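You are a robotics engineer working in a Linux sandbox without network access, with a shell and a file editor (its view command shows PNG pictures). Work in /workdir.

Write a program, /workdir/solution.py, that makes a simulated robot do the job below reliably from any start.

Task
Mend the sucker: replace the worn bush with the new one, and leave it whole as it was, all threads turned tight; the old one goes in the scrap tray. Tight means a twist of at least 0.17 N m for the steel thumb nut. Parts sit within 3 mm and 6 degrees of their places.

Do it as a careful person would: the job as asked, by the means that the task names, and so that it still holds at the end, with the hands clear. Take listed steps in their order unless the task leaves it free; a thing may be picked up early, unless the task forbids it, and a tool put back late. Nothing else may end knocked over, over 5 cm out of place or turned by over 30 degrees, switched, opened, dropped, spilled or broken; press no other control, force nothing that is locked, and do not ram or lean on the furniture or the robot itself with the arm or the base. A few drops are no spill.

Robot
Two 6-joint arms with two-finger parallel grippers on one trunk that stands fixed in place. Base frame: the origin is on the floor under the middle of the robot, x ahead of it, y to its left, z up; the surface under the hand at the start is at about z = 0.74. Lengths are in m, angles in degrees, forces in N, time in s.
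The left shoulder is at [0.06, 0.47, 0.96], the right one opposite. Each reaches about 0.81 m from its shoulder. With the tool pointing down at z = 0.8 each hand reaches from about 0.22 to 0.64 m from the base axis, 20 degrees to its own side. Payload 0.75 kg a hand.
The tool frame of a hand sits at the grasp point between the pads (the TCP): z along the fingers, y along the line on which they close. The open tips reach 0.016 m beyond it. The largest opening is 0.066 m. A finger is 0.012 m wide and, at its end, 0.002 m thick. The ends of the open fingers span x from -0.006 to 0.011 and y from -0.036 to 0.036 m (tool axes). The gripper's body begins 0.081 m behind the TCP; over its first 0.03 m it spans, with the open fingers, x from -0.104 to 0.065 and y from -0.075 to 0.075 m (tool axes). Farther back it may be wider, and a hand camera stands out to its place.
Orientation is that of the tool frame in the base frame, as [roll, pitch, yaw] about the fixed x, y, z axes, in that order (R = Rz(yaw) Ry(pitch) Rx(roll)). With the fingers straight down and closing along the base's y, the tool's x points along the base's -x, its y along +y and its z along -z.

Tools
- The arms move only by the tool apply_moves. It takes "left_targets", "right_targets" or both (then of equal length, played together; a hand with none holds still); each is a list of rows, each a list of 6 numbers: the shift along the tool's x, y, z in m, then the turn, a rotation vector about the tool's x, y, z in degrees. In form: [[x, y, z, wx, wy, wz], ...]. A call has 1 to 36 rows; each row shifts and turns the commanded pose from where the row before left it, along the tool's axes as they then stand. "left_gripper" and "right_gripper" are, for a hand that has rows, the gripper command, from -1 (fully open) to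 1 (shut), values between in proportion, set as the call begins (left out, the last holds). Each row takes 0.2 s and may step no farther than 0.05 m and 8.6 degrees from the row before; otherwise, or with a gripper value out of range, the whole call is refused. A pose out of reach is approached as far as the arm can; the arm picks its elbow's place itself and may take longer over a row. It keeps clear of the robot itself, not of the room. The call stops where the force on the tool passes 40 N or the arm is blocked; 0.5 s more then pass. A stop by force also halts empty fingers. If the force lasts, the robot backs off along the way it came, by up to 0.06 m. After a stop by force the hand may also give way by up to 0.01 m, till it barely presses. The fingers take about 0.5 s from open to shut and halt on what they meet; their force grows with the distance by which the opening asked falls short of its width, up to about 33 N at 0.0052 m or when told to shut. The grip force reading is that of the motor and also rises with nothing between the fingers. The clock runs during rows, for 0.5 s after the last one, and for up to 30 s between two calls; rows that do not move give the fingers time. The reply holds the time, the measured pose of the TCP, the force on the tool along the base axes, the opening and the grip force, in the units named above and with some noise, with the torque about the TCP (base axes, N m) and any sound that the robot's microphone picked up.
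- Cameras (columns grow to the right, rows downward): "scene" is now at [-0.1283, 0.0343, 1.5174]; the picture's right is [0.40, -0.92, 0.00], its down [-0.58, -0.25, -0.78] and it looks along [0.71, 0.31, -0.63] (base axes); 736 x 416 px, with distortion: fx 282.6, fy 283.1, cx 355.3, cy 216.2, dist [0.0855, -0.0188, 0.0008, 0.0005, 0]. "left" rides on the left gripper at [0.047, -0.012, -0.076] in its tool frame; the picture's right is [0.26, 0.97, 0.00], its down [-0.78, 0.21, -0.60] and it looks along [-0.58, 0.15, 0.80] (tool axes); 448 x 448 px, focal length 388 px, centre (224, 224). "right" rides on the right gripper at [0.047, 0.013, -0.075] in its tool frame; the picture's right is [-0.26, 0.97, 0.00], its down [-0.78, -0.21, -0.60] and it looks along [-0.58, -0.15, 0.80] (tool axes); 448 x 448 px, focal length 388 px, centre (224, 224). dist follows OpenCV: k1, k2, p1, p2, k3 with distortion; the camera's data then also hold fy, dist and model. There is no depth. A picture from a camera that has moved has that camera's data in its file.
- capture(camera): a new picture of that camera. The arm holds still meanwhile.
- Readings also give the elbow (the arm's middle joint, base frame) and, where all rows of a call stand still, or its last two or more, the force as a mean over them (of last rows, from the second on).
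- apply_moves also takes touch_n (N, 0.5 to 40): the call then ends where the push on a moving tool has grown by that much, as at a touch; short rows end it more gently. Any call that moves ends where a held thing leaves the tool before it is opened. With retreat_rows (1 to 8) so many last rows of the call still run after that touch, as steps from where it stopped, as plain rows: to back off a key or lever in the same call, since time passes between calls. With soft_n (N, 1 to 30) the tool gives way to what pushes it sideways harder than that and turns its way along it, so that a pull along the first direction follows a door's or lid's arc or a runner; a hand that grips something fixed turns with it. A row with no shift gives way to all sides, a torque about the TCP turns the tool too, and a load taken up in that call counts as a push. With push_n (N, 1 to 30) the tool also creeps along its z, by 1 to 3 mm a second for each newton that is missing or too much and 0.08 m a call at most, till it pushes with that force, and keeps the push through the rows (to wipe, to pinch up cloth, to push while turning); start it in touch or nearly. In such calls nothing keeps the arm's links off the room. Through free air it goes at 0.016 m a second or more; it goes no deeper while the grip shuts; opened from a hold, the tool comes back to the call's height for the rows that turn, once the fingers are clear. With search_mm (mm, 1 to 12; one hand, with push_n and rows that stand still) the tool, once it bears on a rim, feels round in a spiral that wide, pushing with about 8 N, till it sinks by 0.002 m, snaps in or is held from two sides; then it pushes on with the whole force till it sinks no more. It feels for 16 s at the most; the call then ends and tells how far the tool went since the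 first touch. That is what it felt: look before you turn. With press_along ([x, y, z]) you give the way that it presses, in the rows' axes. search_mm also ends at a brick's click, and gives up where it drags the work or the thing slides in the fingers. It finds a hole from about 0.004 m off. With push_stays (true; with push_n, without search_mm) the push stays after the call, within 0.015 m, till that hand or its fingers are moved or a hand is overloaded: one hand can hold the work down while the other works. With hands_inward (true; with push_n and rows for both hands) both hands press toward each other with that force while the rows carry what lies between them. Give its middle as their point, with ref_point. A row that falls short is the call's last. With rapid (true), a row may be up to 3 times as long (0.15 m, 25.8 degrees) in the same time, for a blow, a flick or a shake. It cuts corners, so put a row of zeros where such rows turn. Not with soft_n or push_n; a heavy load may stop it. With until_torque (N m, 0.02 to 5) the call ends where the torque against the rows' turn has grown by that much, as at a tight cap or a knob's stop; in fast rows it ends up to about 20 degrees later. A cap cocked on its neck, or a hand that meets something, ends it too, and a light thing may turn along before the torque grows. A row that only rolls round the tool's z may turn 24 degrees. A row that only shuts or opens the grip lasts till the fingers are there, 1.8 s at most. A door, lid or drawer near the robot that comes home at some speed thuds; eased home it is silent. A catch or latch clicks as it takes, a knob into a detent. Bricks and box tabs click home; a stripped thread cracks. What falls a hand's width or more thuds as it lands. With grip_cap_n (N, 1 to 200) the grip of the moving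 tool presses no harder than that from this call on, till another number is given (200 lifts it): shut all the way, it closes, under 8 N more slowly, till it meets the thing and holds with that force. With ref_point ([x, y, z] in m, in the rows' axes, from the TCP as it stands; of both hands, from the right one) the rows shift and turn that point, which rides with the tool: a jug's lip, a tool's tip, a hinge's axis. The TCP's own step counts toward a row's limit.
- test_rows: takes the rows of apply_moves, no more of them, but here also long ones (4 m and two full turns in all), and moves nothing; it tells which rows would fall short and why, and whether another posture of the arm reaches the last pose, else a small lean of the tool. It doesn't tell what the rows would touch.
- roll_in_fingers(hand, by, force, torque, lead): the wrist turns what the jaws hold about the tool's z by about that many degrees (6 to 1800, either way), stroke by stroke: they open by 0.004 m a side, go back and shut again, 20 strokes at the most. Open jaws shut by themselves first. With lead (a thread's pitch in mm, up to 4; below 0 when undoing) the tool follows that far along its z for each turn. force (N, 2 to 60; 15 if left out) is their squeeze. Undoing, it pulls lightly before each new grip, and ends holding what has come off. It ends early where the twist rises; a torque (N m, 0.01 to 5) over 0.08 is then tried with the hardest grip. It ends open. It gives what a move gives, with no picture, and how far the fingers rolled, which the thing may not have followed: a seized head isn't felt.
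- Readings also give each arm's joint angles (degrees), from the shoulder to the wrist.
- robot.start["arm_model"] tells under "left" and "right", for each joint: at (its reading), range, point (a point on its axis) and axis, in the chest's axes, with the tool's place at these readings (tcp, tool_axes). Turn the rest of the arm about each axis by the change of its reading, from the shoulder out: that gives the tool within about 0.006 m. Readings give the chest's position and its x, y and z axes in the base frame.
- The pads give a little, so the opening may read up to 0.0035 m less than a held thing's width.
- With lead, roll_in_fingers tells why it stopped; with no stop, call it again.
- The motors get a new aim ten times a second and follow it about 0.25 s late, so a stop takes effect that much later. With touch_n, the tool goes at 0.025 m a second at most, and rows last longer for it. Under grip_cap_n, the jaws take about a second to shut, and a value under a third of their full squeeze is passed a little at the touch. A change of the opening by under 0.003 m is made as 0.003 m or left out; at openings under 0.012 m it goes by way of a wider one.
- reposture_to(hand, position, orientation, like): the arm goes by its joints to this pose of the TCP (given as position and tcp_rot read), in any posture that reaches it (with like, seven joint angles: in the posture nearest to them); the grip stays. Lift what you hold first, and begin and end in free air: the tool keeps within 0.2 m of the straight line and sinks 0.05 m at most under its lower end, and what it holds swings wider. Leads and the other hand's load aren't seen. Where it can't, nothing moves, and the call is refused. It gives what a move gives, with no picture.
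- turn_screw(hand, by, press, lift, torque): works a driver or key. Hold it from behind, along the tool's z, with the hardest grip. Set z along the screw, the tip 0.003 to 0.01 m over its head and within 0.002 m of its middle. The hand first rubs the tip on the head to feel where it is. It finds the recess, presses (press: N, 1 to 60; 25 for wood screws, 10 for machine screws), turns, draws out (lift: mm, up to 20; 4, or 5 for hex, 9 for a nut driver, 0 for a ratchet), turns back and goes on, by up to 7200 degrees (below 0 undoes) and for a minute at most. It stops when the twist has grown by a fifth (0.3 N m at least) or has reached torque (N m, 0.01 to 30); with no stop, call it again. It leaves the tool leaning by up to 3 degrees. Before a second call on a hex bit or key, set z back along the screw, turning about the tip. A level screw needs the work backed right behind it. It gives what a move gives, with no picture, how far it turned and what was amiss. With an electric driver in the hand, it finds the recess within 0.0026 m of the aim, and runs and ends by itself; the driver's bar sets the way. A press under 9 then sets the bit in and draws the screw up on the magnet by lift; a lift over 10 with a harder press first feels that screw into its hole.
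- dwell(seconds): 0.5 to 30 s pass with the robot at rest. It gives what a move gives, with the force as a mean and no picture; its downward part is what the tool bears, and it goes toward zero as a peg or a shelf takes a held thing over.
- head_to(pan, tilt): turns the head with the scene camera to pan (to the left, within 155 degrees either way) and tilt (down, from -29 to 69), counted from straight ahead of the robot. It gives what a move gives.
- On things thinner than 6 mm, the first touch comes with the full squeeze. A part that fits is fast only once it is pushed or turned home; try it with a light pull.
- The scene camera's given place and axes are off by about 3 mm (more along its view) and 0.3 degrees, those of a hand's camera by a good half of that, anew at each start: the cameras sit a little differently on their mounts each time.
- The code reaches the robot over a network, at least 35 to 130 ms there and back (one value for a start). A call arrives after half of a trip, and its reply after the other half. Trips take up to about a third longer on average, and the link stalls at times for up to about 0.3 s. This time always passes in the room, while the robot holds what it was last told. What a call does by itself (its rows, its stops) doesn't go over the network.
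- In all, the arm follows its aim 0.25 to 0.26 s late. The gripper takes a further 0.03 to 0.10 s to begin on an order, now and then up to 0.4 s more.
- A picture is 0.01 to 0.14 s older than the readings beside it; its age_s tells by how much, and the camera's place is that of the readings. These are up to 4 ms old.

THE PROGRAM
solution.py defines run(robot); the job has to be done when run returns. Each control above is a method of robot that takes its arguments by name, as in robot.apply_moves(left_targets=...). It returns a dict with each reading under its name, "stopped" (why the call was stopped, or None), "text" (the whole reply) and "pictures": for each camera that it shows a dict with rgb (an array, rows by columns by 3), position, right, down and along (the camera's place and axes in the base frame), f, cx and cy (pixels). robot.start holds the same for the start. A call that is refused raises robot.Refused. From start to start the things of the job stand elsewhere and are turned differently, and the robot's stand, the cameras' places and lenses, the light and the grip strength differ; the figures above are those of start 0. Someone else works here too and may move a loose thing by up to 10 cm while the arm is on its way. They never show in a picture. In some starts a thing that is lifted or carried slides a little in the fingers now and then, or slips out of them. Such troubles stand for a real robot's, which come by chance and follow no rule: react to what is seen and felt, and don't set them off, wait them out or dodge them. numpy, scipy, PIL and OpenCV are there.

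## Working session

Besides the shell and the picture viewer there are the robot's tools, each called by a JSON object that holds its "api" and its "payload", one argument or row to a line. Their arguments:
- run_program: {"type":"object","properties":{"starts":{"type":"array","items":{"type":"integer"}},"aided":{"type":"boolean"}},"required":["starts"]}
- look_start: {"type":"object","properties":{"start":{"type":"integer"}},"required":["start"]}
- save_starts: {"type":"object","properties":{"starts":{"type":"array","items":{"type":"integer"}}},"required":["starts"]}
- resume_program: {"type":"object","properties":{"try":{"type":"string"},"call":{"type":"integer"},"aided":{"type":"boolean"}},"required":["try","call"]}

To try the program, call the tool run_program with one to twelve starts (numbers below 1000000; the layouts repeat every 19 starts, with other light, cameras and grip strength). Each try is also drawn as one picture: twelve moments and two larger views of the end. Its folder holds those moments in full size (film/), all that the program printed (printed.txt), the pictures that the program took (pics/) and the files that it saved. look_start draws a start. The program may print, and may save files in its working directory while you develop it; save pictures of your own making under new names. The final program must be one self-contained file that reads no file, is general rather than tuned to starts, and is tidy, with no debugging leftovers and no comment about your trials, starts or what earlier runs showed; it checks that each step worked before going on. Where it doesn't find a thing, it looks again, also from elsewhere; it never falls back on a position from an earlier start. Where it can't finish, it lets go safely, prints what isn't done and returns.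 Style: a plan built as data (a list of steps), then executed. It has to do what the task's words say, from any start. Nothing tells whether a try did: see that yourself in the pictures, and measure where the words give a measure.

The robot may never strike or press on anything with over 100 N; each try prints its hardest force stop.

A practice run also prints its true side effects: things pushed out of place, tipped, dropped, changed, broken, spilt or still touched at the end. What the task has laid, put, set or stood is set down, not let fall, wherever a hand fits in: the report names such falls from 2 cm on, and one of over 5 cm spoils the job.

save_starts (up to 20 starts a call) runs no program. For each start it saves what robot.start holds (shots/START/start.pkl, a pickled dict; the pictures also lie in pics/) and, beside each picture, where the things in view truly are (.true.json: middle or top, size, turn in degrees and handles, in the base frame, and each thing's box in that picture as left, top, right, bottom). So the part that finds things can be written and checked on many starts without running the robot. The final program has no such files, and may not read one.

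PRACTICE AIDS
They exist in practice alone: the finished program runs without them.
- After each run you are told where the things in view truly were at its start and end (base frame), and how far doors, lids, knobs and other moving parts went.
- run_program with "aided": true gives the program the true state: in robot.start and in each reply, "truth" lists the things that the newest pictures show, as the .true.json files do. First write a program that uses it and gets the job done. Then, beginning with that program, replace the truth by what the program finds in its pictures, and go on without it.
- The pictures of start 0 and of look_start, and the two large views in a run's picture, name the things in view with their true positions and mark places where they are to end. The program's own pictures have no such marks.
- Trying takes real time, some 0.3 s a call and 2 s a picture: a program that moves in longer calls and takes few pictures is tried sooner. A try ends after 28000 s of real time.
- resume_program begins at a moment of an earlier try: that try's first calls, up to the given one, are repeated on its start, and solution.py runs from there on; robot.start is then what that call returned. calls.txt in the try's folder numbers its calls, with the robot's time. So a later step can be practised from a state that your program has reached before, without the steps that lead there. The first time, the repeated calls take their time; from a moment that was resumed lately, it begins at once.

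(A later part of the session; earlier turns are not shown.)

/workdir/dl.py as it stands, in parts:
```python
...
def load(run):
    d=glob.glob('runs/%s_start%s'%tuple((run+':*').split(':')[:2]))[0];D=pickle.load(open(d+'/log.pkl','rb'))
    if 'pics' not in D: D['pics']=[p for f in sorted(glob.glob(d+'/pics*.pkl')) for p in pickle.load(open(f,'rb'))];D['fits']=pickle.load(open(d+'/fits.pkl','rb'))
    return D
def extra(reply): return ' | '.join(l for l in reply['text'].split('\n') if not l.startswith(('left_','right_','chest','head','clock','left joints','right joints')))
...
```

```bash
cd /workdir && cat src/p6_job.py src/p7_run.py src/dev.py
```

```text
# ---------------------------------------------------------------- the steps of the job
# Each step goes on from whatever state it finds, so that it can be tried again.

class Job(Hands):

    def stow(self, arm):
        """Draw an arm back before its own shoulder."""
        tool = pose(leaning(0), [330, arm.chain.shoulder[1] * 0.77, TABLE + 260])
        arm.travel(tool)

    def survey(self):
        """Find the sucker, the tray, the new bush and the bare parts of the bench."""
        for arm in self.arms.values():
            arm.relax()
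        scenes = [Scene(self.robot.start["pictures"]["scene"])]
        suckers = scenes[0].suckers()
        if not suckers:
            for arm in self.arms.values():
                self.stow(arm)
            scenes.append(self.scene())
            suckers = scenes[-1].suckers()
        if not suckers:
            raise Trouble("the sucker is nowhere to be seen")
        self.sucker = suckers[0]
        self.arm, self.helper = sorted(self.arms.values(), key=lambda arm: np.linalg.norm(arm.chain.shoulder - self.sucker[:3, 3]))
        self.fitter = self.arm
        self.stow(self.helper)
        scenes.append(self.scene())
        self.mount_all()
        if not self.calibrate():
            raise Trouble("the hand's camera does not show the sucker")
        self.sucker = self.arm.shed_world_error() @ self.sucker
        self.mount_all()
        self.room = np.max([scene.room() for scene in scenes + [self.scene()]], axis=0)
        spare = self.parts["new bush"]
        for scene in scenes:
            self.tray = next(iter(scene.trays()), self.tray)
            bushes = [place for place in scene.bushes() if 40 < np.linalg.norm(gap(place, self.sucker)[:2]) < 330]
            spare.place = next(iter(bushes), spare.place)
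        if spare.place is None:
            spare.place = self.sucker
            self.search(spare)

    def mount_all(self):
        for part in self.parts.values():
            if part.name != "new bush":
                part.place, part.mounted, part.firm = self.seat_of(part), True, True

    def take_off(self, name):
        part = self.parts[name]
        if name == "cup":
            self.piston.firm = self.parts["ring"].firm = False
        if part.mounted and self.held is not part:
            self.pick_up(part)
        if self.held:
            self.park()

    def press_piston(self):
        """Push the piston down into the body and set it upright."""
        arm, piston = self.arm, self.piston
        for _ in range(3):
            if not self.locate(piston, self.look_at(self.sucker[:3, 3] + UP * 80, 150)):
                raise Trouble("the piston is not to be seen")
            tip = apply(inv(self.sucker) @ piston.place, UP * piston.height)
            if tip[2] < PISTON_TOP + 2 and np.hypot(*tip[:2]) < 4:
                return
            self.reach_for(piston)
            self.shut_on(piston)
            arm.creep(self.tool_for(self.seat_of(piston, -1), self.heading), force=piston.force, wiggle=piston.wiggle)
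            self.let_go()
            piston.place = self.seat_of(piston)
        raise Trouble("the piston does not go down")

    def loosen(self, name):
        """Break a nut loose and turn it clear of the plate."""
        nut = self.parts[name]
        self.reach_nut(nut)
        for number in range(10):
            twist = self.wrench(nut, -1)
            if twist < LOOSE:
                for _ in range(4):
                    self.stroke(nut, self.sweep(nut), -self.sweep(nut), 0)
                return
            if number >= 2 or number and twist >= TIGHT:
                self.ease(nut)
        raise Trouble(f"the {name} does not come loose")

    def unscrew(self, name):
        """Run a nut up its thread, lift it off and stand it on the bench."""
        nut = self.parts[name]
        if nut.mounted:
            self.reach_nut(nut)
            nut.firm, sweep = False, self.sweep(nut)
            for number in range(self.strokes_for(nut, THREAD_LENGTH + 3 - self.rise_of(nut))):
                near_top = self.rise_of(nut) > THREAD_LENGTH - 0.8
                self.stroke(nut, sweep, 0 if near_top and number % 3 == 0 else -sweep, 0)
                if near_top:
                    self.shut_on(nut)
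                    if self.draw_off(nut, 1):
                        break
                    self.release()
                    nut.place = self.seat_of(nut, THREAD_LENGTH)
            else:
                raise Trouble(f"the {name} does not come off its thread")
        if self.held:
            self.park()

    def find_tray(self):
        """Look where the tray is now; gives how far it has moved."""
        last, self.tray = self.tray, next(iter(self.scene().trays()), None)
        if self.tray is None:
            self.stow(self.arm)
            self.tray = next(iter(self.scene().trays()), None)
        if self.tray is None:
            raise Trouble("the scrap tray is nowhere to be seen")
        return np.inf if last is None else np.linalg.norm(gap(self.tray, last)[:2])

    def change_hands(self):
        self.stow(self.arm)
        self.arm, self.helper = self.helper, self.arm

    def in_tray(self, part):
        return self.held is not part and np.hypot(*gap(part.place, self.tray)[:2]) < 45

    def scrap(self, name):
        """Take a part off and put it in the scrap tray, with the other hand if that lies too far."""
        part = self.parts[name]
        if self.tray is None:
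            self.find_tray()
        if not self.in_tray(part) and self.stance(part.standing(), self.tray)[1] > 15 and self.arm is self.fitter:
            self.fetch(part, 0)
            between = (self.sucker[:3, 3] + self.tray[:3, 3]) / 2
            self.set_down(self.free_spot(part, between, self.arms.values()))
            self.change_hands()
            self.calibrate()
        if not self.in_tray(part):
            self.fetch(part, self.stance(part.standing(), self.tray)[1])
            for _ in range(3):
                heading, _ = self.stance(part, self.tray, [self.lean])
                self.arm.travel(self.tool_for(shift(z=140) @ self.tray, heading))
                if self.find_tray() < 15:
                    break
            self.set_down(shift(z=TRAY_FLOOR - TABLE) @ self.tray, 10, red)
            if not self.locate(part, self.sight()):
                part.lost = True
                raise Trouble(f"the {name} is not to be seen in the tray")
        if self.arm is not self.fitter:
            self.change_hands()

    def put_on(self, name):
        """Slide a part down its pin into its seat."""
        part = self.parts[name]
        self.start_on_pin(part, 6)
        self.push_home(part)
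        self.let_go(PISTON_TOP + 10 - part.seat[2, 3])
        self.check_seat(part)

    def start_on_pin(self, part, depth):
        """Have a part in the fingers, and so far down its pin at least."""
        if not part.mounted:
            self.carry_to_pin(part)
            self.thread_on(part, depth)
        elif self.held is not part:
            self.reach_for(part)
            self.shut_on(part)

    def screw_on(self, name):
        """Start a nut on its stud, run it down and turn it tight."""
        nut, fresh = self.parts[name], not self.parts[name].mounted
        self.start_on_pin(nut, 4.6)
        self.release()
        nut.place = self.seat_of(nut, THREAD_LENGTH if fresh else np.clip(self.rise_of(nut), 0, THREAD_LENGTH))
        self.run_down(nut, self.strokes_for(nut, self.rise_of(nut) + 0.2))

    def tighten(self, name):
        """Try a nut again, now that both bear on the plate."""
        nut = self.parts[name]
        self.reach_nut(nut)
        self.run_down(nut, 0)

    def snap_on(self, name):
        """Set a part on the piston's stem, and press it down with the fingertips till it snaps."""
        arm, part = self.arm, self.parts[name]
        if not part.mounted:
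            arm.sounds = ""
            self.start_on_pin(part, 4)
            self.let_go()
        for force in (18, 24, 30):
            if "snap" not in arm.sounds:
                self.press_on(part, force)
        if "snap" not in arm.sounds:
            raise Trouble(f"the {name} does not snap on")
        self.check_seat(part)

    def stand_clear(self):
        """Look the sucker over from above, and draw the hand back."""
        view = self.look_at(self.sucker[:3, 3] + UP * 80, 170)
        for name in ("first nut", "second nut", "cup"):
            part = self.parts[name]
            if not self.locate(part, view) or abs(self.rise_of(part)) > 3:
                raise Trouble(f"the {name} is not in its seat")
        self.stow(self.arm)

    def raise_hand(self):
        """Get the hand up into free air, leaving on its pin what is on it."""
        arm, part = self.arm, self.held
        arm.relax()
        if part and not arm.holding:
            part.place, part.lost, self.held = arm.tool @ self.hold, True, None
        elif part and part.mounted:
            self.let_go(0)
        if not self.held and arm.opening < arm.width + 3:
            arm.grip(arm.width + GAPE)
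        arm.move_by(z=max(0, TRAVEL_HEIGHT - arm.tool[2, 3]), stride=6)

    def recover(self):
        """After a trouble, raise the hand and find again what was lost."""
        self.raise_hand()
        self.decoys = []
        for part in self.parts.values():
            if part.lost:
                self.retrieve(part)

    def retrieve(self, part):
        """Find a part that was dropped, on its pin or elsewhere."""
        below, seat = shift(*part.place[:2, 3], TABLE) @ yawed(yaw_of(part.place)), self.seat_of(part)
        part.lay(0)
        part.mounted = np.hypot(*gap(below, seat)[:2]) < 60
        part.place = self.seat_of(part, np.clip(self.rise_of(part), 0, part.pin - part.seat[2, 3] - 3))
        if not (part.mounted and any(self.locate(part, self.look_at(seat[:3, 3], 150, turn)) for turn in (0, 40))):
            part.place, part.mounted = below, False
            self.search(part)
        part.lost = False

    def give_up(self):
        """Set down what is held and draw the hand back, as far as that can be done safely."""
        try:
            self.raise_hand()
            if self.held:
                self.park()
            self.stow(self.arm)
        except (Trouble, self.robot.Refused) as trouble:
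            print(f"the hand is not clear: {trouble}")


TRIES = 5
PLAN = [
    (Job.survey,),
    (Job.take_off, "cup"),
    (Job.take_off, "ring"),
    (Job.press_piston,),
    (Job.loosen, "second nut"),
    (Job.loosen, "first nut"),
    (Job.unscrew, "first nut"),
    (Job.unscrew, "second nut"),
    (Job.take_off, "plate"),
    (Job.scrap, "worn bush"),
    (Job.press_piston,),
    (Job.put_on, "new bush"),
    (Job.put_on, "plate"),
    (Job.screw_on, "second nut"),
    (Job.screw_on, "first nut"),
    (Job.tighten, "second nut"),
    (Job.tighten, "first nut"),
    (Job.put_on, "ring"),
    (Job.snap_on, "cup"),
    (Job.stand_clear,),
]


def title(step, *arguments):
    return " ".join([step.__name__.replace("_", " "), *arguments])


def attempt(job, step, *arguments):
    """Do one step of the plan, recovering and trying again after a trouble."""
    for number in range(TRIES):
        try:
            if number:
                job.recover()
            step(job, *arguments)
            return True
        except (Trouble, job.robot.Refused) as trouble:
            print(f"{title(step, *arguments)}: {trouble}")
    return False


def run(robot):
    job = Job(robot)
    for number, entry in enumerate(PLAN):
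        if not attempt(job, *entry):
            job.give_up()
            print("Not done:", ", ".join(title(*entry) for entry in PLAN[number:]))
            return
    print("The sucker is mended, and the worn bush is in the scrap tray.")

import pickle as _pickle, time as _time, copy as _copy, glob as _glob, traceback as _tb
np.set_printoptions(suppress=True, linewidth=200, precision=2)
DEV = dict(n=0, truth=None, log=[], fits=[], pics=[], marks={}, base=None, depth=0, job=None)
_trace = open('trace.txt', 'w')
def say(*a):
    print(f'{DEV["n"]:4d} ' + '  ' * DEV['depth'] + ' '.join(str(x) for x in a), file=_trace, flush=True)
def _r(x, k=1): return np.round(x, k)
def _rel(frame, point=np.zeros(3)):
    J = DEV['job']
    return apply(inv(J.sucker) @ frame, point) if J is not None and J.sucker is not None else apply(frame, point)
def _tilt(frame): return np.degrees(np.arccos(np.clip(frame[2, 2], -1, 1)))
def _true(name):
    J = DEV['job']; out = []
    for t in DEV['truth'] or []:
        if 'centre' in t and name.split()[-1] in t['name'] and ('bush' not in name or name == t['name']):
            out.append((t['centre'], t))
    return out
def _truth_text(part):
    J = DEV['job']; c = _true(part.name)
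    if not c or part.place is None: return ''
    t = min(c, key=lambda p: np.linalg.norm(1000 * np.array(p[0]) - part.place[:3, 3]))[1]
    S = DEV.get('true_sucker', J.sucker)
    return f"| true {_r(apply(inv(S), 1000 * np.array(t['centre']))[:2], 0)} foot {round(t['foot_top_z'][0] * 1000 - 740)} tilt {t['tilt']}" + (f" yaw {t['yaw']:.0f}" if 'nut' in part.name else '')
class _Robot:
    def __init__(s, r, start): s._r = r; s.start = start; s.Refused = r.Refused
    def __getattr__(s, name):
        f = getattr(s._r, name)
        def call(**kw):
            DEV['n'] += 1
            r = f(**kw)
            if r.get('truth') and r.get('pictures'): DEV['truth'] = r['truth']
            if r.get('heard') or 'push_n' in kw: say('!', name, 'HEARD', r.get('heard'), r.get('stopped'), r.get('the left tool went since the first touch'), r.get('left_mean force'), 'clock', r['clock'])
            DEV['log'].append((DEV['n'], name, kw, {k: v for k, v in r.items() if k != 'pictures'}))
            for cam, p in r.get('pictures', {}).items():
                DEV['pics'].append((DEV['n'], cam, {**p, 'rgb': cv2.imencode('.png', p['rgb'])[1]}))
            return r
        return call
_send = Arm.send
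def _logged_send(a, commands, opening=None, **o):
    try: return _send(a, commands, opening, **o)
    finally:
        J = DEV['job']; r = a.reply; s = a.side
        t = a.tool; pt = J.hold[:3, 3] if J.held and J.arm is a else PADS
        say(f". {'foot' if pt is not PADS else 'pads'} {_r(_rel(t, pt))} hd {wrap(yaw_of(t) + 180):.0f} lag {_r(np.degrees(a.angles - a.aims() - a.sag))} eff {a.effort():.1f} w {a.width:.1f} g {r[s + '_grip_force']:.0f} F {_r(r[s + '_ft_force'], 0)} Tz {r[s + '_torque'][2]} tw {a.twisting():.2f}",
            '!' + r['stopped'][:70] if r['stopped'] else '', '!HEARD ' + str(r['heard']) if r.get('heard') else '', '!REACH' if 'out of reach' in r['text'] else '')
def _dropping_send(a, commands, opening=None, **o):
    J = DEV['job']
    if globals().get('DROP') and a.holding and len(commands) > 8 and not J.held.mounted:
        rng = DEV.setdefault('rng', np.random.default_rng(int(1e4 * a.read[0, 3]) + globals().get('SEED', 0)))
        done = DEV.setdefault('dropped', [])
        if rng.random() < DROP and (J.held.name, len(DEV['marks'])) not in done:
            done.append((J.held.name, len(DEV['marks']))); k = rng.integers(1, len(commands) - 1)
            _logged_send(a, commands[:k], opening, **o); a.holding = False
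            say('!! DROP', J.held.name); _logged_send(a, commands[k:k + 1], J.held.opening)
            raise Slip('drop')
    return _logged_send(a, commands, opening, **o)
Arm.send = _dropping_send
_fit = View.fit
def _name(s):
    if isinstance(s[0], Laid): return (_name0(s[0].shape), s[0].frame)
    return _name0(s)
def _name0(s):
    for k, v in globals().items():
        if v is s: return k
    return '?'
def _packed(v):
    if not hasattr(v, 'packed'): v.packed = np.packbits(v.hidden)
    return v.packed
def _logged_fit(self, group, prior, spread, about, others=(), reach=0, swing=False):
    found = _fit(self, group, prior, spread, about, others, reach, swing)
    DEV['fits'].append(dict(n=DEV['pics'][-1][0] if DEV['pics'] else 0, group=[(_name(s), p) for s, p in group], others=[(_name(s), p) for s, p in others],
        prior=prior, spread=spread, about=about, reach=reach, swing=swing, frame=found.frame, score=found.score, count=found.count, hidden=_packed(self), camera=self.camera))
    return found
View.fit = _logged_fit
def _short(v):
    if isinstance(v, Part): return v.name
    if isinstance(v, np.ndarray) and v.shape == (4, 4): return f'@{_r(_rel(v))}'
    if isinstance(v, (float, np.floating)): return f'{v:.2f}'
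    if isinstance(v, tuple): return '(' + ','.join(_short(x) for x in v) + ')'
    if isinstance(v, (View, range, Scene)): return ''
    if isinstance(v, Arm): return v.side
    if isinstance(v, list): return '[..]'
    return str(v)
def _wrap(cls, name, before=True, after=None):
    f = getattr(cls, name)
    def g(s, *a, **k):
        if before: say(f'> {name}', *[_short(x) for x in a], *[f'{x}={_short(y)}' for x, y in k.items()])
        DEV['depth'] += before; n0 = len(DEV['fits']); t0 = s.arm.tool if isinstance(s, Bench) else None
        h0 = s.hold if isinstance(s, Bench) else None
        try: r = f(s, *a, **k)
        except Trouble as e:
            DEV['depth'] -= before; say(f'< {name} RAISED {type(e).__name__} {e}'); raise
        DEV['depth'] -= before
        if after: say(f'< {name}', after(s, a, r, DEV['fits'][n0:], t0, h0))
        return r
    setattr(cls, name, g)
def _best(fits):
    f = max(fits, key=lambda f: f['score'] * np.sqrt(f['count'])); return f"{f['score']:.2f}/{f['count']}"
def _sight(s, a, r, fits, t0, h0):
    g = gap(s.arm.tool, t0)
    return f"{_best(fits[:1])} {'' if r.anchored else 'LOOSE'} corr {_r(g[:3])} {_r(np.degrees(g[3:]))}"
def _held(s, a, r, fits, t0, h0):
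    p = s.held; d = inv(h0) @ s.hold; c = UP * p.grip
    return f"{p.name} {_best(fits)} {'MISSED' if h0 is s.hold else ''} moved {_r(apply(d, c) - c)} {_r(np.degrees(logm(d[:3, :3])))} foot {_r(_rel(p.place))} tilt {_tilt(p.place):.1f} {_truth_text(p)}"
def _located(s, a, r, fits, t0, h0):
    p = a[0]
    return f"{p.name} {r} {'REST %d' % p.tilt if p.tilt else ''} {_best(fits) if fits else ''} " + (f"foot {_r(_rel(p.place))} mid {_r(_rel(p.place, p.middle)[:2])} tilt {_tilt(p.place):.1f} {_truth_text(p)}" if p.place is not None else '')
_ret = lambda s, a, r, *_: _short(r)
_wrap(Bench, 'sight', False, _sight); _wrap(Bench, 'see_held', False, _held); _wrap(Bench, 'locate', False, _located); _wrap(Bench, 'scan', False, _located)
for _n in ('creep', 'press'): _wrap(Arm, _n, True, _ret)
_wrap(Arm, 'settle')
_wrap(Arm, 'find_mount', False, lambda s, a, r, fits, *_: f'{r} {_best(fits)}')
for _n in ('stance', 'free_spot'): _wrap(Hands, _n, False, _ret)
for _n in ('wrench', 'takes_thread'): _wrap(Hands, _n, True, _ret)
_wrap(Hands, 'stroke', False, lambda s, a, r, *_: f'{a[1]:.0f} {a[2]:.0f} rose {r:.1f} rise {s.rise_of(a[0]):.1f}')
for _c, _skip in ((Bench, ('search', 'calibrate', 'look_at')), (Job, ('recover', 'retrieve', 'give_up', 'change_hands', 'stand_up')), (Hands, ('reach_for', 'let_go', 'draw_off', 'set_down', 'thread_on', 'push_home', 'carry_to_pin', 'press_on', 'park'))):
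    for _n in _skip:
        if hasattr(_c, _n): _wrap(_c, _n)
def _plain(v):
    if isinstance(v, Part): return ('#part', v.name)
    if isinstance(v, Arm): return ('#arm', v.side)
    return _copy.deepcopy(v)
def mark(job, name):
    DEV['marks'][name] = dict(n=DEV['n'], truth=DEV['truth'], true_sucker=DEV.get('true_sucker'),
        job={k: _plain(v) for k, v in vars(job).items() if k not in ('robot', 'arms', 'parts')},
        arms={s: {k: _plain(v) for k, v in vars(a).items() if k not in ('robot', 'chain')} for s, a in job.arms.items()},
        parts={n: {k: _plain(v) for k, v in vars(p).items() if k in ('place', 'mounted', 'firm', 'lost', 'doubtful', 'tilt', 'last_known')} for n, p in job.parts.items()})
    say(f'== {name} @call {DEV["n"]} clock {job.arm.reply["clock"]}')
def restore(job):
    m = DEV['base']
    def live(v):
        if isinstance(v, tuple) and len(v) == 2 and isinstance(v[0], str):
            if v[0] == '#part': return job.parts[v[1]]
            if v[0] == '#arm': return job.arms[v[1]]
        return v
    for k, v in m['job'].items(): setattr(job, k, live(v))
    for s, d in m['arms'].items():
        for k, v in d.items(): setattr(job.arms[s], k, live(v))
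        job.arms[s].holding = bool(job.arms[s].holding)
    for n, d in m['parts'].items():
        for k, v in d.items(): setattr(job.parts[n], k, live(v))
        job.parts[n].lay(job.parts[n].tilt)
    DEV['truth'] = m['truth']
    if 'fitter' not in m['job']: job.fitter = job.arms['left']
    for a in job.arms.values(): a.relax(); DEV['n'] -= 0
    if m['true_sucker'] is not None: DEV['true_sucker'] = m['true_sucker']
_init = Job.__init__
def _job_init(job, robot):
    _init(job, robot); DEV['job'] = job
    if DEV['base']: restore(job)
    else:
        for t in robot.start.get('truth') or []:
            if t['name'] == 'blue cover plate' and 'centre' in t: DEV['true_sucker'] = yawed(t['yaw'], [1000 * t['centre'][0], 1000 * t['centre'][1], TABLE])
Job.__init__ = _job_init
def _marked(k, f):
    def g(job, *a):
        if k not in DEV['marks']:
            mark(job, k)
        say('#####', f.__name__, *a); DEV['depth'] = 0
        try: return f(job, *a)
        except Trouble as e:
            say('STEP RAISED', e); print(f'[{DEV["n"]}]', end=' '); raise
    g.__name__ = f.__name__; g.__doc__ = f.__doc__
    return g
_run = run
def run(robot):
    t = _time.time()
    start = robot.start
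    PLAN[:] = [(_marked(k, step[0]), *step[1:]) for k, step in enumerate(PLAN)][:globals().get('UPTO', 99)]
    if 'arm_model' not in start or start.get('clock', 0) > 0.5:
        old = _pickle.load(open(f'/workdir/runs/{RESUME[0]}/log.pkl', 'rb'))
        start = old['start']; DEV['base'] = old['marks'][RESUME[1]]; DEV['n'] = DEV['base']['n']
        PLAN[:] = PLAN[RESUME[2] if len(RESUME) > 2 else RESUME[1]:]
    try:
        _run(_Robot(robot, start))
        mark(DEV['job'], 'end')
    except Exception:
        say(_tb.format_exc()); print(_tb.format_exc()[-350:])
    finally:
        print('\ncalls', DEV['n'], 'pictures', len(DEV['pics']), 'real', round(_time.time() - t), 'clock', DEV['job'].arm.reply['clock'])
        DEV['start'] = start; DEV['job'] = None
        pics, fits = DEV.pop('pics'), DEV.pop('fits')
        _pickle.dump(DEV, open('log.pkl', 'wb'))
        for k in range(0, len(pics), 60): _pickle.dump(pics[k:k + 60], open(f'pics{k:03d}.pkl', 'wb'))
        _pickle.dump(fits, open('fits.pkl', 'wb'))
```

```bash
cd /workdir && ls runs | tail -30 && cat runs/048_start3/printed.txt | cut -c1-250 && cat runs/048_start10/printed.txt | cut -c1-250; cat tr.sh
```

```text
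040_start15
040_start17
041_start17
042_start17
043_start15
044_start11
045_start11
046_start17
047_start1
047_start12
047_start13
047_start14
047_start16
047_start18
047_start2
047_start4
047_start5
047_start6
047_start8
047_start9
048_start0
048_start10
048_start11
048_start13
048_start15
048_start16
048_start17
048_start18
048_start3
048_start7
unscrew second nut: row 1 steps farther than a row can; nothing moved
[660] put on plate: drop
[1087] snap on cup: drop
[1100] snap on cup: the fingers missed the cup
[1110] snap on cup: the fingers missed the cup
[1120] snap on cup: the fingers missed the cup
[1130] snap on cup: the fingers missed the cup
Not done: snap on cup, stand clear

calls 1135 pictures 123 real 1593 clock 1543.8
[358] unscrew second nut: the part has left the fingers
[385] unscrew second nut: drop
[406] take off plate: drop
[501] put on new bush: drop
put on new bush: row 1 steps farther than a row can; nothing moved
[562] put on new bush: the left hand has been forced off its way
[627] put on plate: drop
[655] put on plate: the left hand has been forced off its way
[672] put on plate: the left hand has been forced off its way
[690] put on plate: the left hand has been forced off its way
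[706] put on plate: the left hand has been forced off its way
Not done: put on plate, screw on second nut, screw on first nut, tighten second nut, tighten first nut, put on ring, snap on cup, stand clear

calls 710 pictures 95 real 1321 clock 1107.8
#!/bin/bash
# tr.sh run:start [from to [all]]: trace; without 'all' the single moves are left out unless flagged
if [[ $1 == *:* ]]; then f=runs/${1%:*}_start${1#*:}/trace.txt; else f=$(ls runs/$1_*/trace.txt | head -1); fi
awk -v a=${2:-0} -v b=${3:-99999} '$1>=a && $1<=b' $f | if [ -n "$4" ]; then cat; else grep -vE '^ *[0-9]+ +(\. [^!]*$|> (creep|settle|let_go|look_at)|< (stroke|settle True|creep -?0\.))'; fi | grep -vE '< press None|LOOSE corr \[0. 0. 0.\]' | sed -E 's/ +/ /g; s/\[ /[/g; s/ \]/]/g; s/\. /  /g; s/\.\]/]/g; s/-0 /0 /g; s/ +/ /g; s/^ //' | cut -c1-150
```

```bash
cd /workdir && grep -n "##### unscrew second" -B8 runs/048_start3/trace.txt | tail -14 | cut -c1-220; echo; grep -n "##### put_on new" -B12 runs/048_start10/trace.txt | tail -45 | cut -c1-220 | head -30; cat dl.py
```

```text
414- 289   < sight 0.55/117  corr [-0.6 -0.4 -0.3] [0.  0.1 0. ]
415- 289   < locate first nut True  0.63/113 foot [-130.5  -60.1   -0.4] mid [-130.5  -60.1] tilt 0.2 | true [-130.  -60.] foot 0 tilt 0 yaw -62
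416- 289 == 7 @call 289 clock 378.3
417: 289 ##### unscrew second nut
--
571- 398     . foot [45.1  0.2 80.7] hd -25 lag [ -2.1  21.7 -27.9   1.4   8.6   4.7] eff 161.0 w 22.1 g 34 F [ 21. -17.   1.] Tz 0.02 tw 0.55   
572- 398     > recover
573- 401       . pads [42.  -2.2 99.3] hd -25 lag [-0.   0.  -0.1  0.   0.1  0. ] eff 0.3 w 0.0 g 26 F [ 3. -2. -2.] Tz 0.02 tw 0.02   
574- 401       > retrieve second nut
575- 401         > look_at [541.37  76.69 808.1 ] 150 0
576- 402           . pads [ 24.8 -29.7 136.4] hd -39 lag [-0.3  0.8 -0.2  0.3  0.1 -0. ] eff 6.7 w 65.9 g 0 F [ 22. -19.  -0.] Tz 0.03 tw 0.05   
577- 403           < sight 0.65/478  corr [-0.7 -0.9 -1.5] [ 0.  -0.5  0.2]
578- 403         < locate second nut True  0.62/112 foot [46.6  0.8 71.6] mid [46.4  0.8] tilt 1.6 | true [45.  0.] foot 74 tilt 0 yaw -129
579: 403     ##### unscrew second nut

708- 462 < locate piston True  0.52/213 foot [-0.1  0.1 16.2] mid [-1.5  0.1] tilt 1.7 | true [-1.  0.] foot 16 tilt 2
709- 462 == 11 @call 462 clock 693.8
710: 462 ##### put_on new bush
--
773- 501   . foot [ -77.7 -101.7  145.2] hd -33 lag [-0.1 -0.9  1.   0.  -0.9  0.2] eff -9.2 w 49.0 g 0 F [-9.  6. -1.] Tz 0.0 tw 0.01  !HEARD thud 
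774- 501 < carry_to_pin RAISED Slip drop
775- 501 STEP RAISED drop
776- 501 > recover
777- 503   . pads [ -77.6 -101.5  166. ] hd -33 lag [ 0.  -0.  -0.1 -0.1 -0.   0.2] eff -0.2 w 64.0 g 0 F [-1.  1. -1.] Tz 0.03 tw 0.03   
778- 504   . pads [ -77.6 -101.5  166. ] hd -33 lag [ 0.  -0.  -0.1 -0.1 -0.   0.2] eff -0.2 w 64.0 g 0 F [-2.  0.  1.] Tz 0.06 tw 0.04   
779- 504   > retrieve new bush
780- 504     > search new bush
781- 504       > look_at [438.71 248.87 740.  ] 260 0
782- 505         . pads [-102.6 -175.5  148.4] hd -30 lag [-0.5  0.5  0.1  0.1 -0.5 -0.5] eff 6.9 w 64.0 g 0 F [10. -6. -2.] Tz -0.07 tw -0.03   
783- 506         < sight 0.54/847  corr [ 0.3 -0.2  0.4] [-0.   0.1  0. ]
784- 506       < scan new bush True REST 132 0.60/149 foot [-138.1 -181.2   -0.8] mid [-138.1 -181.2] tilt 0.2 | true [-141. -182.] foot -11 tilt 134
785: 506 ##### put_on new bush
--
800- 513     > settle @[-131.4 -176.5   21.7]
801- 514   . pads [-138.7 -180.5   10.7] hd -60 lag [-0.  -0.4 -0.2  0.  -0.2  0. ] eff -5.2 w 33.1 g 33 F [ 0. -0.  1.] Tz -0.03 tw -0.02   
802- 516   . foot [-139.  -181.5   17.4] hd -60 lag [ 0.   1.  -0.2  0.1 -0.3  0. ] eff 14.2 w 33.1 g 34 F [  8.  -6. -10.] Tz -0.11 tw -0.02   
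803- 517   < see_held new bush 0.58/204  moved [ 0.2  0.1 -0.3] [-0.2  1.1 -0.1] foot [-139.1 -181.5   17.1] tilt 1.3 | true [-141. -183.] foot 8 tilt 134
804- 517   < sight 0.00/0 LOOSE corr [0. 0. 0.] [0. 0. 0.]
805- 517   > park
806- 517     < free_spot @[-135.2 -203.9    0. ]
807- 517     > set_down @[-135.2 -203.9    0. ]
808- 517       < stance (-30.72,40.00)
809- 520       . foot [-138.5 -202.9  112.4] hd -31 lag [  0.  -29.1  -3.4 -17.2  32.3  16.8] eff -415.3 w 33.1 g 33 F [ 3.  1. -6.] Tz 0.03 tw 0.05   
810- 520       > recover
811- 522         . foot [-139.9 -204.1  134.5] hd -31 lag [ 0.2  0.5  0.5 -0.5 -0.4  0.6] eff 7.0 w 33.1 g 33 F [ 1. -0. -9.] Tz -0.08 tw -0.05   
import pickle,sys,glob
exec(open('src/p1_shapes.py').read());exec(open('src/p1b_parts.py').read());exec(open('src/p2_vision.py').read());exec(open('src/p2b_scene.py').read());exec(open('src/p3_arm.py').read())
np.set_printoptions(suppress=True,linewidth=200,precision=2)
def load(run):
    d=glob.glob('runs/%s_start%s'%tuple((run+':*').split(':')[:2]))[0];D=pickle.load(open(d+'/log.pkl','rb'))
    if 'pics' not in D: D['pics']=[p for f in sorted(glob.glob(d+'/pics*.pkl')) for p in pickle.load(open(f,'rb'))];D['fits']=pickle.load(open(d+'/fits.pkl','rb'))
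    return D
def extra(reply): return ' | '.join(l for l in reply['text'].split('\n') if not l.startswith(('left_','right_','chest','head','clock','left joints','right joints')))
def rd(r,s='left'): return pose(Rotation.from_euler('xyz',r[s+'_tcp_rot'],degrees=True).as_matrix(),1000*np.array(r[s+'_position']))
def dump(run,a,b):
    D=load(run);c=rd(D['start']);ch=Chain(D['start'],'left')
    for n,name,kw,r in D['log']:
        c0=c
        for row in kw.get('left_targets',[]): c=c@pose(expm(np.radians(row[3:])),1000*np.array(row[:3]))
        if a<=n<=b and 'left_position' in r:
            q=ch.inverse(rd(r),np.radians(r['left_joint angles'])[JOINTS])
            print(n,name[:5],len(kw.get('left_targets',[])),'dcmd',np.round(c[:3,3]-c0[:3,3],1),'read',rd(r)[:3,3],'lag',np.round(np.degrees(q-ch.inverse(c,q)),1),'F',r['left_ft_force'],r['left_gripper_width'],extra(r)[:150])
def picture(D,n):
    p=[p for k,c,p in D['pics'] if k==n][0]
    return {**p,'rgb':cv2.imdecode(p['rgb'],1)}
```

```bash
cd /workdir && sed -n 555,572p runs/048_start3/trace.txt | cut -c1-200; python3 -c "
from dl import *
D=load('048:3')
for n,name,kw,r in D['log']:
    if 394<=n<=401: print(n,name,len(kw.get('left_targets',[])),r.get('left_joint angles'),r.get('left_position'),extra(r)[:200])
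D=load('048:10')
for n,name,kw,r in D['log']:
    if 516<=n<=522: print(n,name,len(kw.get('left_targets',[])),r.get('left_joint angles'),r.get('left_position'),extra(r)[:200])
"
```

```text
 388 > draw_off second nut 1
 388   > creep @[ 43.6   0.1 102.8] force=6 stride=4 wiggle=0 near=2
 389     . foot [45.4 -0.4 74.3] hd -25 lag [ 0.   0.9  0.7 -0.5 -0.2 -0.1] eff 6.5 w 22.7 g 33 F [ 6. -5. -8.] Tz 0.07 tw 0.00   
 390     . foot [45.2 -1.  76.4] hd -25 lag [-0.   2.   1.3 -0.7  0.6 -0.1] eff 15.0 w 22.7 g 32 F [-19.  14. -19.] Tz -0.04 tw -0.08   
 391     . foot [45.2 -0.8 76.6] hd -25 lag [-0.   2.8  1.8 -0.7  0.5 -0.1] eff 20.6 w 22.7 g 34 F [  8.  -6. -21.] Tz -0.03 tw -0.05   
 392     . foot [45.3 -0.4 78.6] hd -25 lag [-0.1  3.1  1.7 -0.6  0.9 -0.3] eff 23.0 w 22.6 g 33 F [ -3.   2. -21.] Tz 0.06 tw -0.01   
 393     . foot [45.1 -0.7 79. ] hd -25 lag [-0.2  3.2  1.9 -0.4  0.8 -0.3] eff 24.0 w 22.6 g 33 F [ -8.   7. -25.] Tz 0.04 tw -0.01   
 394     . foot [45.1 -0.7 79.1] hd -25 lag [-0.2  3.1  1.8 -0.4  0.8 -0.3] eff 23.4 w 22.4 g 34 F [ -7.   6. -24.] Tz 0.02 tw -0.00   
 395     . foot [45.1 -0.7 79.1] hd -25 lag [-0.2  3.1  1.8 -0.4  0.7 -0.3] eff 23.2 w 22.4 g 32 F [ -7.   6. -24.] Tz -0.02 tw -0.02   
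 395   < creep 3.51
 395 > park
 395   < free_spot @[ -69.7 -176.9    0. ]
 395   > set_down @[ -69.7 -176.9    0. ]
 395     < stance (-42.88,12)
 397     . foot [45.1  0.2 80.7] hd -25 lag [ 0.   0.2 -0.3 -0.1  0.2  0.2] eff 1.3 w 22.1 g 34 F [ 21. -17.   1.] Tz 0.02 tw 0.04   
 397     !! DROP second nut
 398     . foot [45.1  0.2 80.7] hd -25 lag [ -2.1  21.7 -27.9   1.4   8.6   4.7] eff 161.0 w 22.1 g 34 F [ 21. -17.   1.] Tz 0.02 tw 0.55   
 398     > recover
394 apply_moves 1 [38.1, 56.0, 0.0, 42.4, 4.8, 69.4, 13.3] [0.5389, 0.0743, 0.8398] 
395 apply_moves 1 [38.1, 56.0, 0.0, 42.4, 4.8, 69.4, 13.3] [0.5389, 0.0743, 0.8398] 
396 apply_moves 8 [38.2, 55.4, 0.0, 43.3, 4.7, 68.7, 13.0] [0.5392, 0.0745, 0.8415] stops so far: 1, the hardest at 40 N | stopped in row 4 (left hand): the force on the tool passed its limit at 40 N (the readings are from after the stop); the commanded pose is now the measured one
397 reposture_to 0 [38.2, 55.6, 0.0, 42.9, 4.7, 68.9, 13.0] [0.5396, 0.0743, 0.8414] stops so far: 1, the hardest at 40 N
399 reposture_to 0 [38.2, 55.6, 0.0, 42.9, 4.7, 68.9, 13.0] [0.5396, 0.0743, 0.8414] stops so far: 1, the hardest at 40 N
400 apply_moves 12 [38.2, 55.4, 0.0, 41.2, 4.4, 71.9, 13.1] [0.5375, 0.0763, 0.8518] stops so far: 1, the hardest at 40 N | stopped in row 4 (left hand): the held thing left the tool; the commanded pose is now the measured one
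401 reposture_to 0 [38.2, 55.4, 0.0, 41.2, 4.4, 72.0, 13.1] [0.5373, 0.0764, 0.8518] stops so far: 1, the hardest at 40 N
516 apply_moves 4 [35.8, 39.9, 0.0, 94.9, -11.9, 79.1, -17.5] [0.3614, 0.3019, 0.7777] stops so far: 2, the hardest at 40 N
517 capture 0 None None taken
518 apply_moves 36 [29.7, -11.7, 0.0, 151.0, -11.9, 1.9, 12.3] [0.3376, 0.3135, 0.8831] left hand out of reach, approached as far as the arm can: row 30 (row 30: the arm can't take that pose from this posture; short by 0.004 m and 0.0 degrees) | stops so far: 2, the hardest at 40 N
519 reposture_to 0 [29.6, -11.7, 0.0, 151.0, -15.3, 2.2, 15.6] [0.3372, 0.3146, 0.8824] stops so far: 2, the hardest at 40 N
521 reposture_to 0 [29.6, -11.7, 0.0, 151.0, -15.4, 2.2, 15.6] [0.3372, 0.3146, 0.8824] stops so far: 2, the hardest at 40 N
522 apply_moves 5 [29.9, -16.6, 0.0, 149.1, -4.0, 9.4, 4.3] [0.3354, 0.3146, 0.9046] stops so far: 2, the hardest at 40 N
```

```bash
cd /workdir && for s in 13 16 17 18 0 15; do echo "-- $s"; cat runs/048_start$s/printed.txt | cut -c1-110; done; ./tr.sh 048:13 465 560 | grep -vE "sight|stance" | head -70
```

```text
-- 13
[36] take off cup: drop
[61] take off ring: drop
[410] unscrew second nut: drop
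[473] scrap worn bush: drop
[596] scrap worn bush: the left hand was stopped on its way
[646] scrap worn bush: the worn bush is nowhere to be seen
[808] scrap worn bush: the worn bush is nowhere to be seen
[856] scrap worn bush: the worn bush is nowhere to be seen
Not done: scrap worn bush, press piston, put on new bush, put on plate, screw on second nut, screw on first nu

calls 860 pictures 195 real 6658 clock 4076.0
-- 16
[58] take off ring: drop
[424] unscrew second nut: drop
[491] scrap worn bush: drop
[572] scrap worn bush: the fingers could not be put round the worn bush
[847] put on new bush: the fingers could not be put round the new bush
[1140] screw on first nut: drop
[1349] put on ring: drop
[1373] put on ring: the left hand has been forced off its way
[1380] put on ring: the left hand has been forced off its way
[1387] put on ring: the left hand has been forced off its way
[1394] put on ring: the left hand has been forced off its way
Not done: put on ring, snap on cup, stand clear

calls 1398 pictures 233 real 6948 clock 4837.4
-- 17
[54] take off ring: drop
[251] unscrew first nut: drop
[386] unscrew second nut: the part has left the fingers
[452] scrap worn bush: drop
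[616] scrap worn bush: the fingers could not be put round the worn bush
[735] scrap worn bush: the fingers could not be put round the worn bush
[869] scrap worn bush: the fingers could not be put round the worn bush
[891] scrap worn bush: something is in the way of the worn bush
the hand is not clear: something is in the way of the worn bush
Not done: scrap worn bush, press piston, put on new bush, put on plate, screw on second nut, screw on first nu

calls 897 pictures 219 real 8208 clock 5464.8
-- 18
[55] take off ring: drop
[351] unscrew second nut: drop
[377] unscrew second nut: the fingers have come off the second nut
[420] take off plate: drop
[462] scrap worn bush: drop
[703] screw on first nut: drop
[885] put on ring: drop
[946] put on ring: the left hand was stopped on its way
[979] put on ring: the fingers missed the ring
The sucker is mended, and the worn bush is in the scrap tray.

calls 1163 pictures 155 real 1952 clock 1736.5
-- 0
[29] take off cup: drop
[242] unscrew first nut: drop
[333] unscrew second nut: drop
[570] screw on second nut: drop
[957] snap on cup: the cup is nowhere to be seen
[1025] snap on cup: the cup is nowhere to be seen
[1139] snap on cup: the cup is nowhere to be seen
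[1191] snap on cup: the cup is nowhere to be seen
The sucker is mended, and the worn bush is in the scrap tray.

calls 1271 pictures 248 real 3720 clock 2799.8
-- 15
[56] take off ring: drop
[253] unscrew first nut: drop
[449] scrap worn bush: drop
[522] scrap worn bush: the left hand has been forced off its way
[531] scrap worn bush: the left hand has been forced off its way
[540] scrap worn bush: the left hand has been forced off its way
[549] scrap worn bush: the left hand has been forced off its way
Not done: scrap worn bush, press piston, put on new bush, put on plate, screw on second nut, screw on first nu

calls 555 pictures 60 real 1280 clock 971.1
467 < creep 1.07
468 < see_held worn bush 0.46/202 moved [0.1 0.1 -0.2] [0.2 3.5 -0] foot [-1.6 0.6 121.3] tilt 3.8 | true [-1 1] foot 119 tilt 5
470 > set_down @[282.1 -264.9 4] 10 <function red at 0x7f1b7d1eaac0>
472 !! DROP worn bush
473 ! apply_moves HEARD thud None None None clock 690.4
473 foot [279.8 -268.5 110.9] hd -64 lag [0.1 -0.1 -0.4 0.1 0.5 -0.3] eff -0.6 w 48.8 g 0 F [7 -14 1] Tz 0.01 tw -0.04 !HEARD thud 
473 < set_down RAISED Slip drop
473 STEP RAISED drop
473 > recover
474 ! reposture_to HEARD thud, thud None None None clock 691.3
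476 > retrieve worn bush
476 > search worn bush
478 < scan worn bush False 0.40/280 foot [279.7 -268.5 0] mid [279.7 -268.5] tilt 0.0 
480 < scan worn bush False 0.47/266 foot [279.7 -268.5 0] mid [279.7 -268.5] tilt 0.0 
482 < scan worn bush False 0.50/281 foot [279.7 -268.5 0] mid [279.7 -268.5] tilt 0.0 
485 < scan worn bush False 0.43/270 foot [279.7 -268.5 0] mid [279.7 -268.5] tilt 0.0 
487 < scan worn bush False 0.67/184 foot [279.7 -268.5 0] mid [279.7 -268.5] tilt 0.0 
489 < scan worn bush False 0.42/278 foot [279.7 -268.5 0] mid [279.7 -268.5] tilt 0.0 
491 < scan worn bush False 0.34/253 foot [279.7 -268.5 0] mid [279.7 -268.5] tilt 0.0 
494 < scan worn bush False 0.56/289 foot [279.7 -268.5 0] mid [279.7 -268.5] tilt 0.0 
496 < scan worn bush False 0.40/210 foot [279.7 -268.5 0] mid [279.7 -268.5] tilt 0.0 
498 < scan worn bush False 0.51/160 foot [279.7 -268.5 0] mid [279.7 -268.5] tilt 0.0 
501 < scan worn bush False 0.60/179 foot [279.7 -268.5 0] mid [279.7 -268.5] tilt 0.0 | true [297 -421] foot -703 tilt 67
503 < scan worn bush True REST -67 0.45/279 foot [46.4 -23.4 48.7] mid [46.3 -23.4] tilt 0.2 
503 ##### scrap worn bush
503 > reach_for worn bush 6
505 < scan worn bush False REST -67 0.43/269 foot [46.4 -23.4 48.7] mid [46.3 -23.4] tilt 0.2 
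505 > search worn bush 
505 < scan worn bush False REST -67 0.94/86 foot [46.4 -23.4 48.7] mid [46.3 -23.4] tilt 0.2 
508 < scan worn bush False REST -67 0.39/276 foot [46.4 -23.4 48.7] mid [46.3 -23.4] tilt 0.2 
510 < scan worn bush False REST -67 0.47/277 foot [46.4 -23.4 48.7] mid [46.3 -23.4] tilt 0.2 
512 < scan worn bush False REST -67 0.55/279 foot [46.4 -23.4 48.7] mid [46.3 -23.4] tilt 0.2 
515 < scan worn bush False REST -67 0.43/270 foot [46.4 -23.4 48.7] mid [46.3 -23.4] tilt 0.2 
517 < scan worn bush True REST 67 0.65/208 foot [261.2 -327.5 1.2] mid [261.2 -327.5] tilt 0.1 
519 < scan worn bush False REST 67 0.23/234 foot [261.2 -327.5 1.2] mid [261.2 -327.5] tilt 0.1 
519 > search worn bush 
519 < scan worn bush False REST 67 0.71/58 foot [261.2 -327.5 1.2] mid [261.2 -327.5] tilt 0.1 
522 < scan worn bush False REST 67 0.43/269 foot [261.2 -327.5 1.2] mid [261.2 -327.5] tilt 0.1 
524 < scan worn bush False REST 67 0.49/267 foot [261.2 -327.5 1.2] mid [261.2 -327.5] tilt 0.1 
526 < scan worn bush False REST 67 0.53/280 foot [261.2 -327.5 1.2] mid [261.2 -327.5] tilt 0.1 
529 < scan worn bush False REST 67 0.43/272 foot [261.2 -327.5 1.2] mid [261.2 -327.5] tilt 0.1 
531 < scan worn bush False REST 67 0.71/185 foot [261.2 -327.5 1.2] mid [261.2 -327.5] tilt 0.1 
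533 < scan worn bush False REST 67 0.81/83 foot [261.2 -327.5 1.2] mid [261.2 -327.5] tilt 0.1 
535 < scan worn bush False REST 67 0.33/276 foot [261.2 -327.5 1.2] mid [261.2 -327.5] tilt 0.1 
538 < scan worn bush False REST 67 0.59/278 foot [261.2 -327.5 1.2] mid [261.2 -327.5] tilt 0.1 
540 < scan worn bush False REST 67 0.42/217 foot [261.2 -327.5 1.2] mid [261.2 -327.5] tilt 0.1 
542 < scan worn bush False REST 67 0.48/172 foot [261.2 -327.5 1.2] mid [261.2 -327.5] tilt 0.1 
545 < scan worn bush True 0.59/188 foot [-16 16.6 49.6] mid [-16.1 16.6] tilt 0.4 | true [297 -421] foot -703 tilt 67
547 < scan worn bush False 0.38/240 foot [-16 16.6 49.6] mid [-16.1 16.6] tilt 0.4 
547 > search worn bush 
547 < scan worn bush False 0.38/240 foot [-16 16.6 49.6] mid [-16.1 16.6] tilt 0.4 
549 < scan worn bush False 0.40/275 foot [-16 16.6 49.6] mid [-16.1 16.6] tilt 0.4 
552 < scan worn bush False 0.49/268 foot [-16 16.6 49.6] mid [-16.1 16.6] tilt 0.4 
554 < scan worn bush False 0.51/280 foot [-16 16.6 49.6] mid [-16.1 16.6] tilt 0.4 
556 < scan worn bush False 0.43/270 foot [-16 16.6 49.6] mid [-16.1 16.6] tilt 0.4 
559 < scan worn bush False 0.71/190 foot [-16 16.6 49.6] mid [-16.1 16.6] tilt 0.4 
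```

```bash
cd /workdir && ./tr.sh 048:16 488 600 | grep -vE "sight|stance|scan worn bush False" | head -50 | cut -c1-135
```

```text
489 < see_held worn bush 0.50/205 moved [0.2 0.3 -0.5] [-1 2.6 0] foot [-0.6 -1.6 122.4] tilt 2.9 | true [0 -1] foot 121 tilt 4
489 < free_spot @[119.6 -186.5 0]
489 > set_down @[119.6 -186.5 0]
490 !! DROP worn bush
491 ! apply_moves HEARD thud None None None clock 744.5
491 foot [52.9 -58.6 127.1] hd -47 lag [0.2 0.4 -0.1 0 0 0] eff 3.5 w 49.0 g 0 F [12 -12 -3] Tz 0.01 tw -0.00 !HEARD thud 
491 < set_down RAISED Slip drop
491 STEP RAISED drop
491 > recover
494 > retrieve worn bush
494 > search worn bush
498 < scan worn bush True REST -132 0.58/259 foot [-17.4 -74.7 -0.5] mid [-17.4 -74.6] tilt 0.4 | true [22 -332] foot -7 tilt 90
498 ##### scrap worn bush
498 > reach_for worn bush 0
500 > search worn bush 
507 < scan worn bush True REST -180 0.89/53 foot [32.9 5.2 50.7] mid [32.8 5.3] tilt 0.6 | true [22 -332] foot -7 tilt 90
509 > search worn bush 
516 < scan worn bush True REST 90 0.84/49 foot [241.9 -220.8 1.3] mid [242 -220.8] tilt 0.1 | true [22 -332] foot -7 tilt 90
519 > search worn bush 
521 < scan worn bush True REST -90 0.97/73 foot [-10.3 97.3 -0.1] mid [-10.2 97.3] tilt 0.0 | true [22 -332] foot -7 tilt 90
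523 > search worn bush 
526 < scan worn bush True REST 67 0.71/93 foot [59.8 36.6 -1.1] mid [60.1 36.6] tilt 1.1 | true [22 -332] foot -7 tilt 90
528 < scan worn bush True REST -132 0.79/91 foot [59.3 28.9 0.1] mid [59.3 29.1] tilt 0.8 | true [22 -332] foot -7 tilt 90
530 > search worn bush 
544 < scan worn bush True REST -90 0.37/291 foot [24.5 -5.7 52.2] mid [24.5 -5.7] tilt 0.1 | true [22 -332] foot -7 tilt 90
546 > search worn bush 
558 < scan worn bush True REST 90 0.51/303 foot [-35.3 36.6 -1] mid [-35.3 36.6] tilt 0.0 | true [22 -332] foot -7 tilt 90
560 > search worn bush 
572 < scan worn bush True REST 132 0.89/82 foot [-7.9 -81.2 -1.4] mid [-7.8 -81.2] tilt 0.6 | true [22 -332] foot -7 tilt 90
572 < reach_for RAISED Trouble the fingers could not be put round the worn bush
572 STEP RAISED the fingers could not be put round the worn bush
572 > recover
575 ##### scrap worn bush
575 > reach_for worn bush 0
577 > search worn bush 
590 < scan worn bush True REST 90 0.80/92 foot [236.7 -230.4 -1.2] mid [236.7 -230.4] tilt 0.0 | true [22 -332] foot -7 tilt 90
592 > search worn bush 
599 < scan worn bush True REST -132 0.81/51 foot [30.7 3.9 49.5] mid [30.7 3.9] tilt 0.2 | true [22 -332] foot -7 tilt 90
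```

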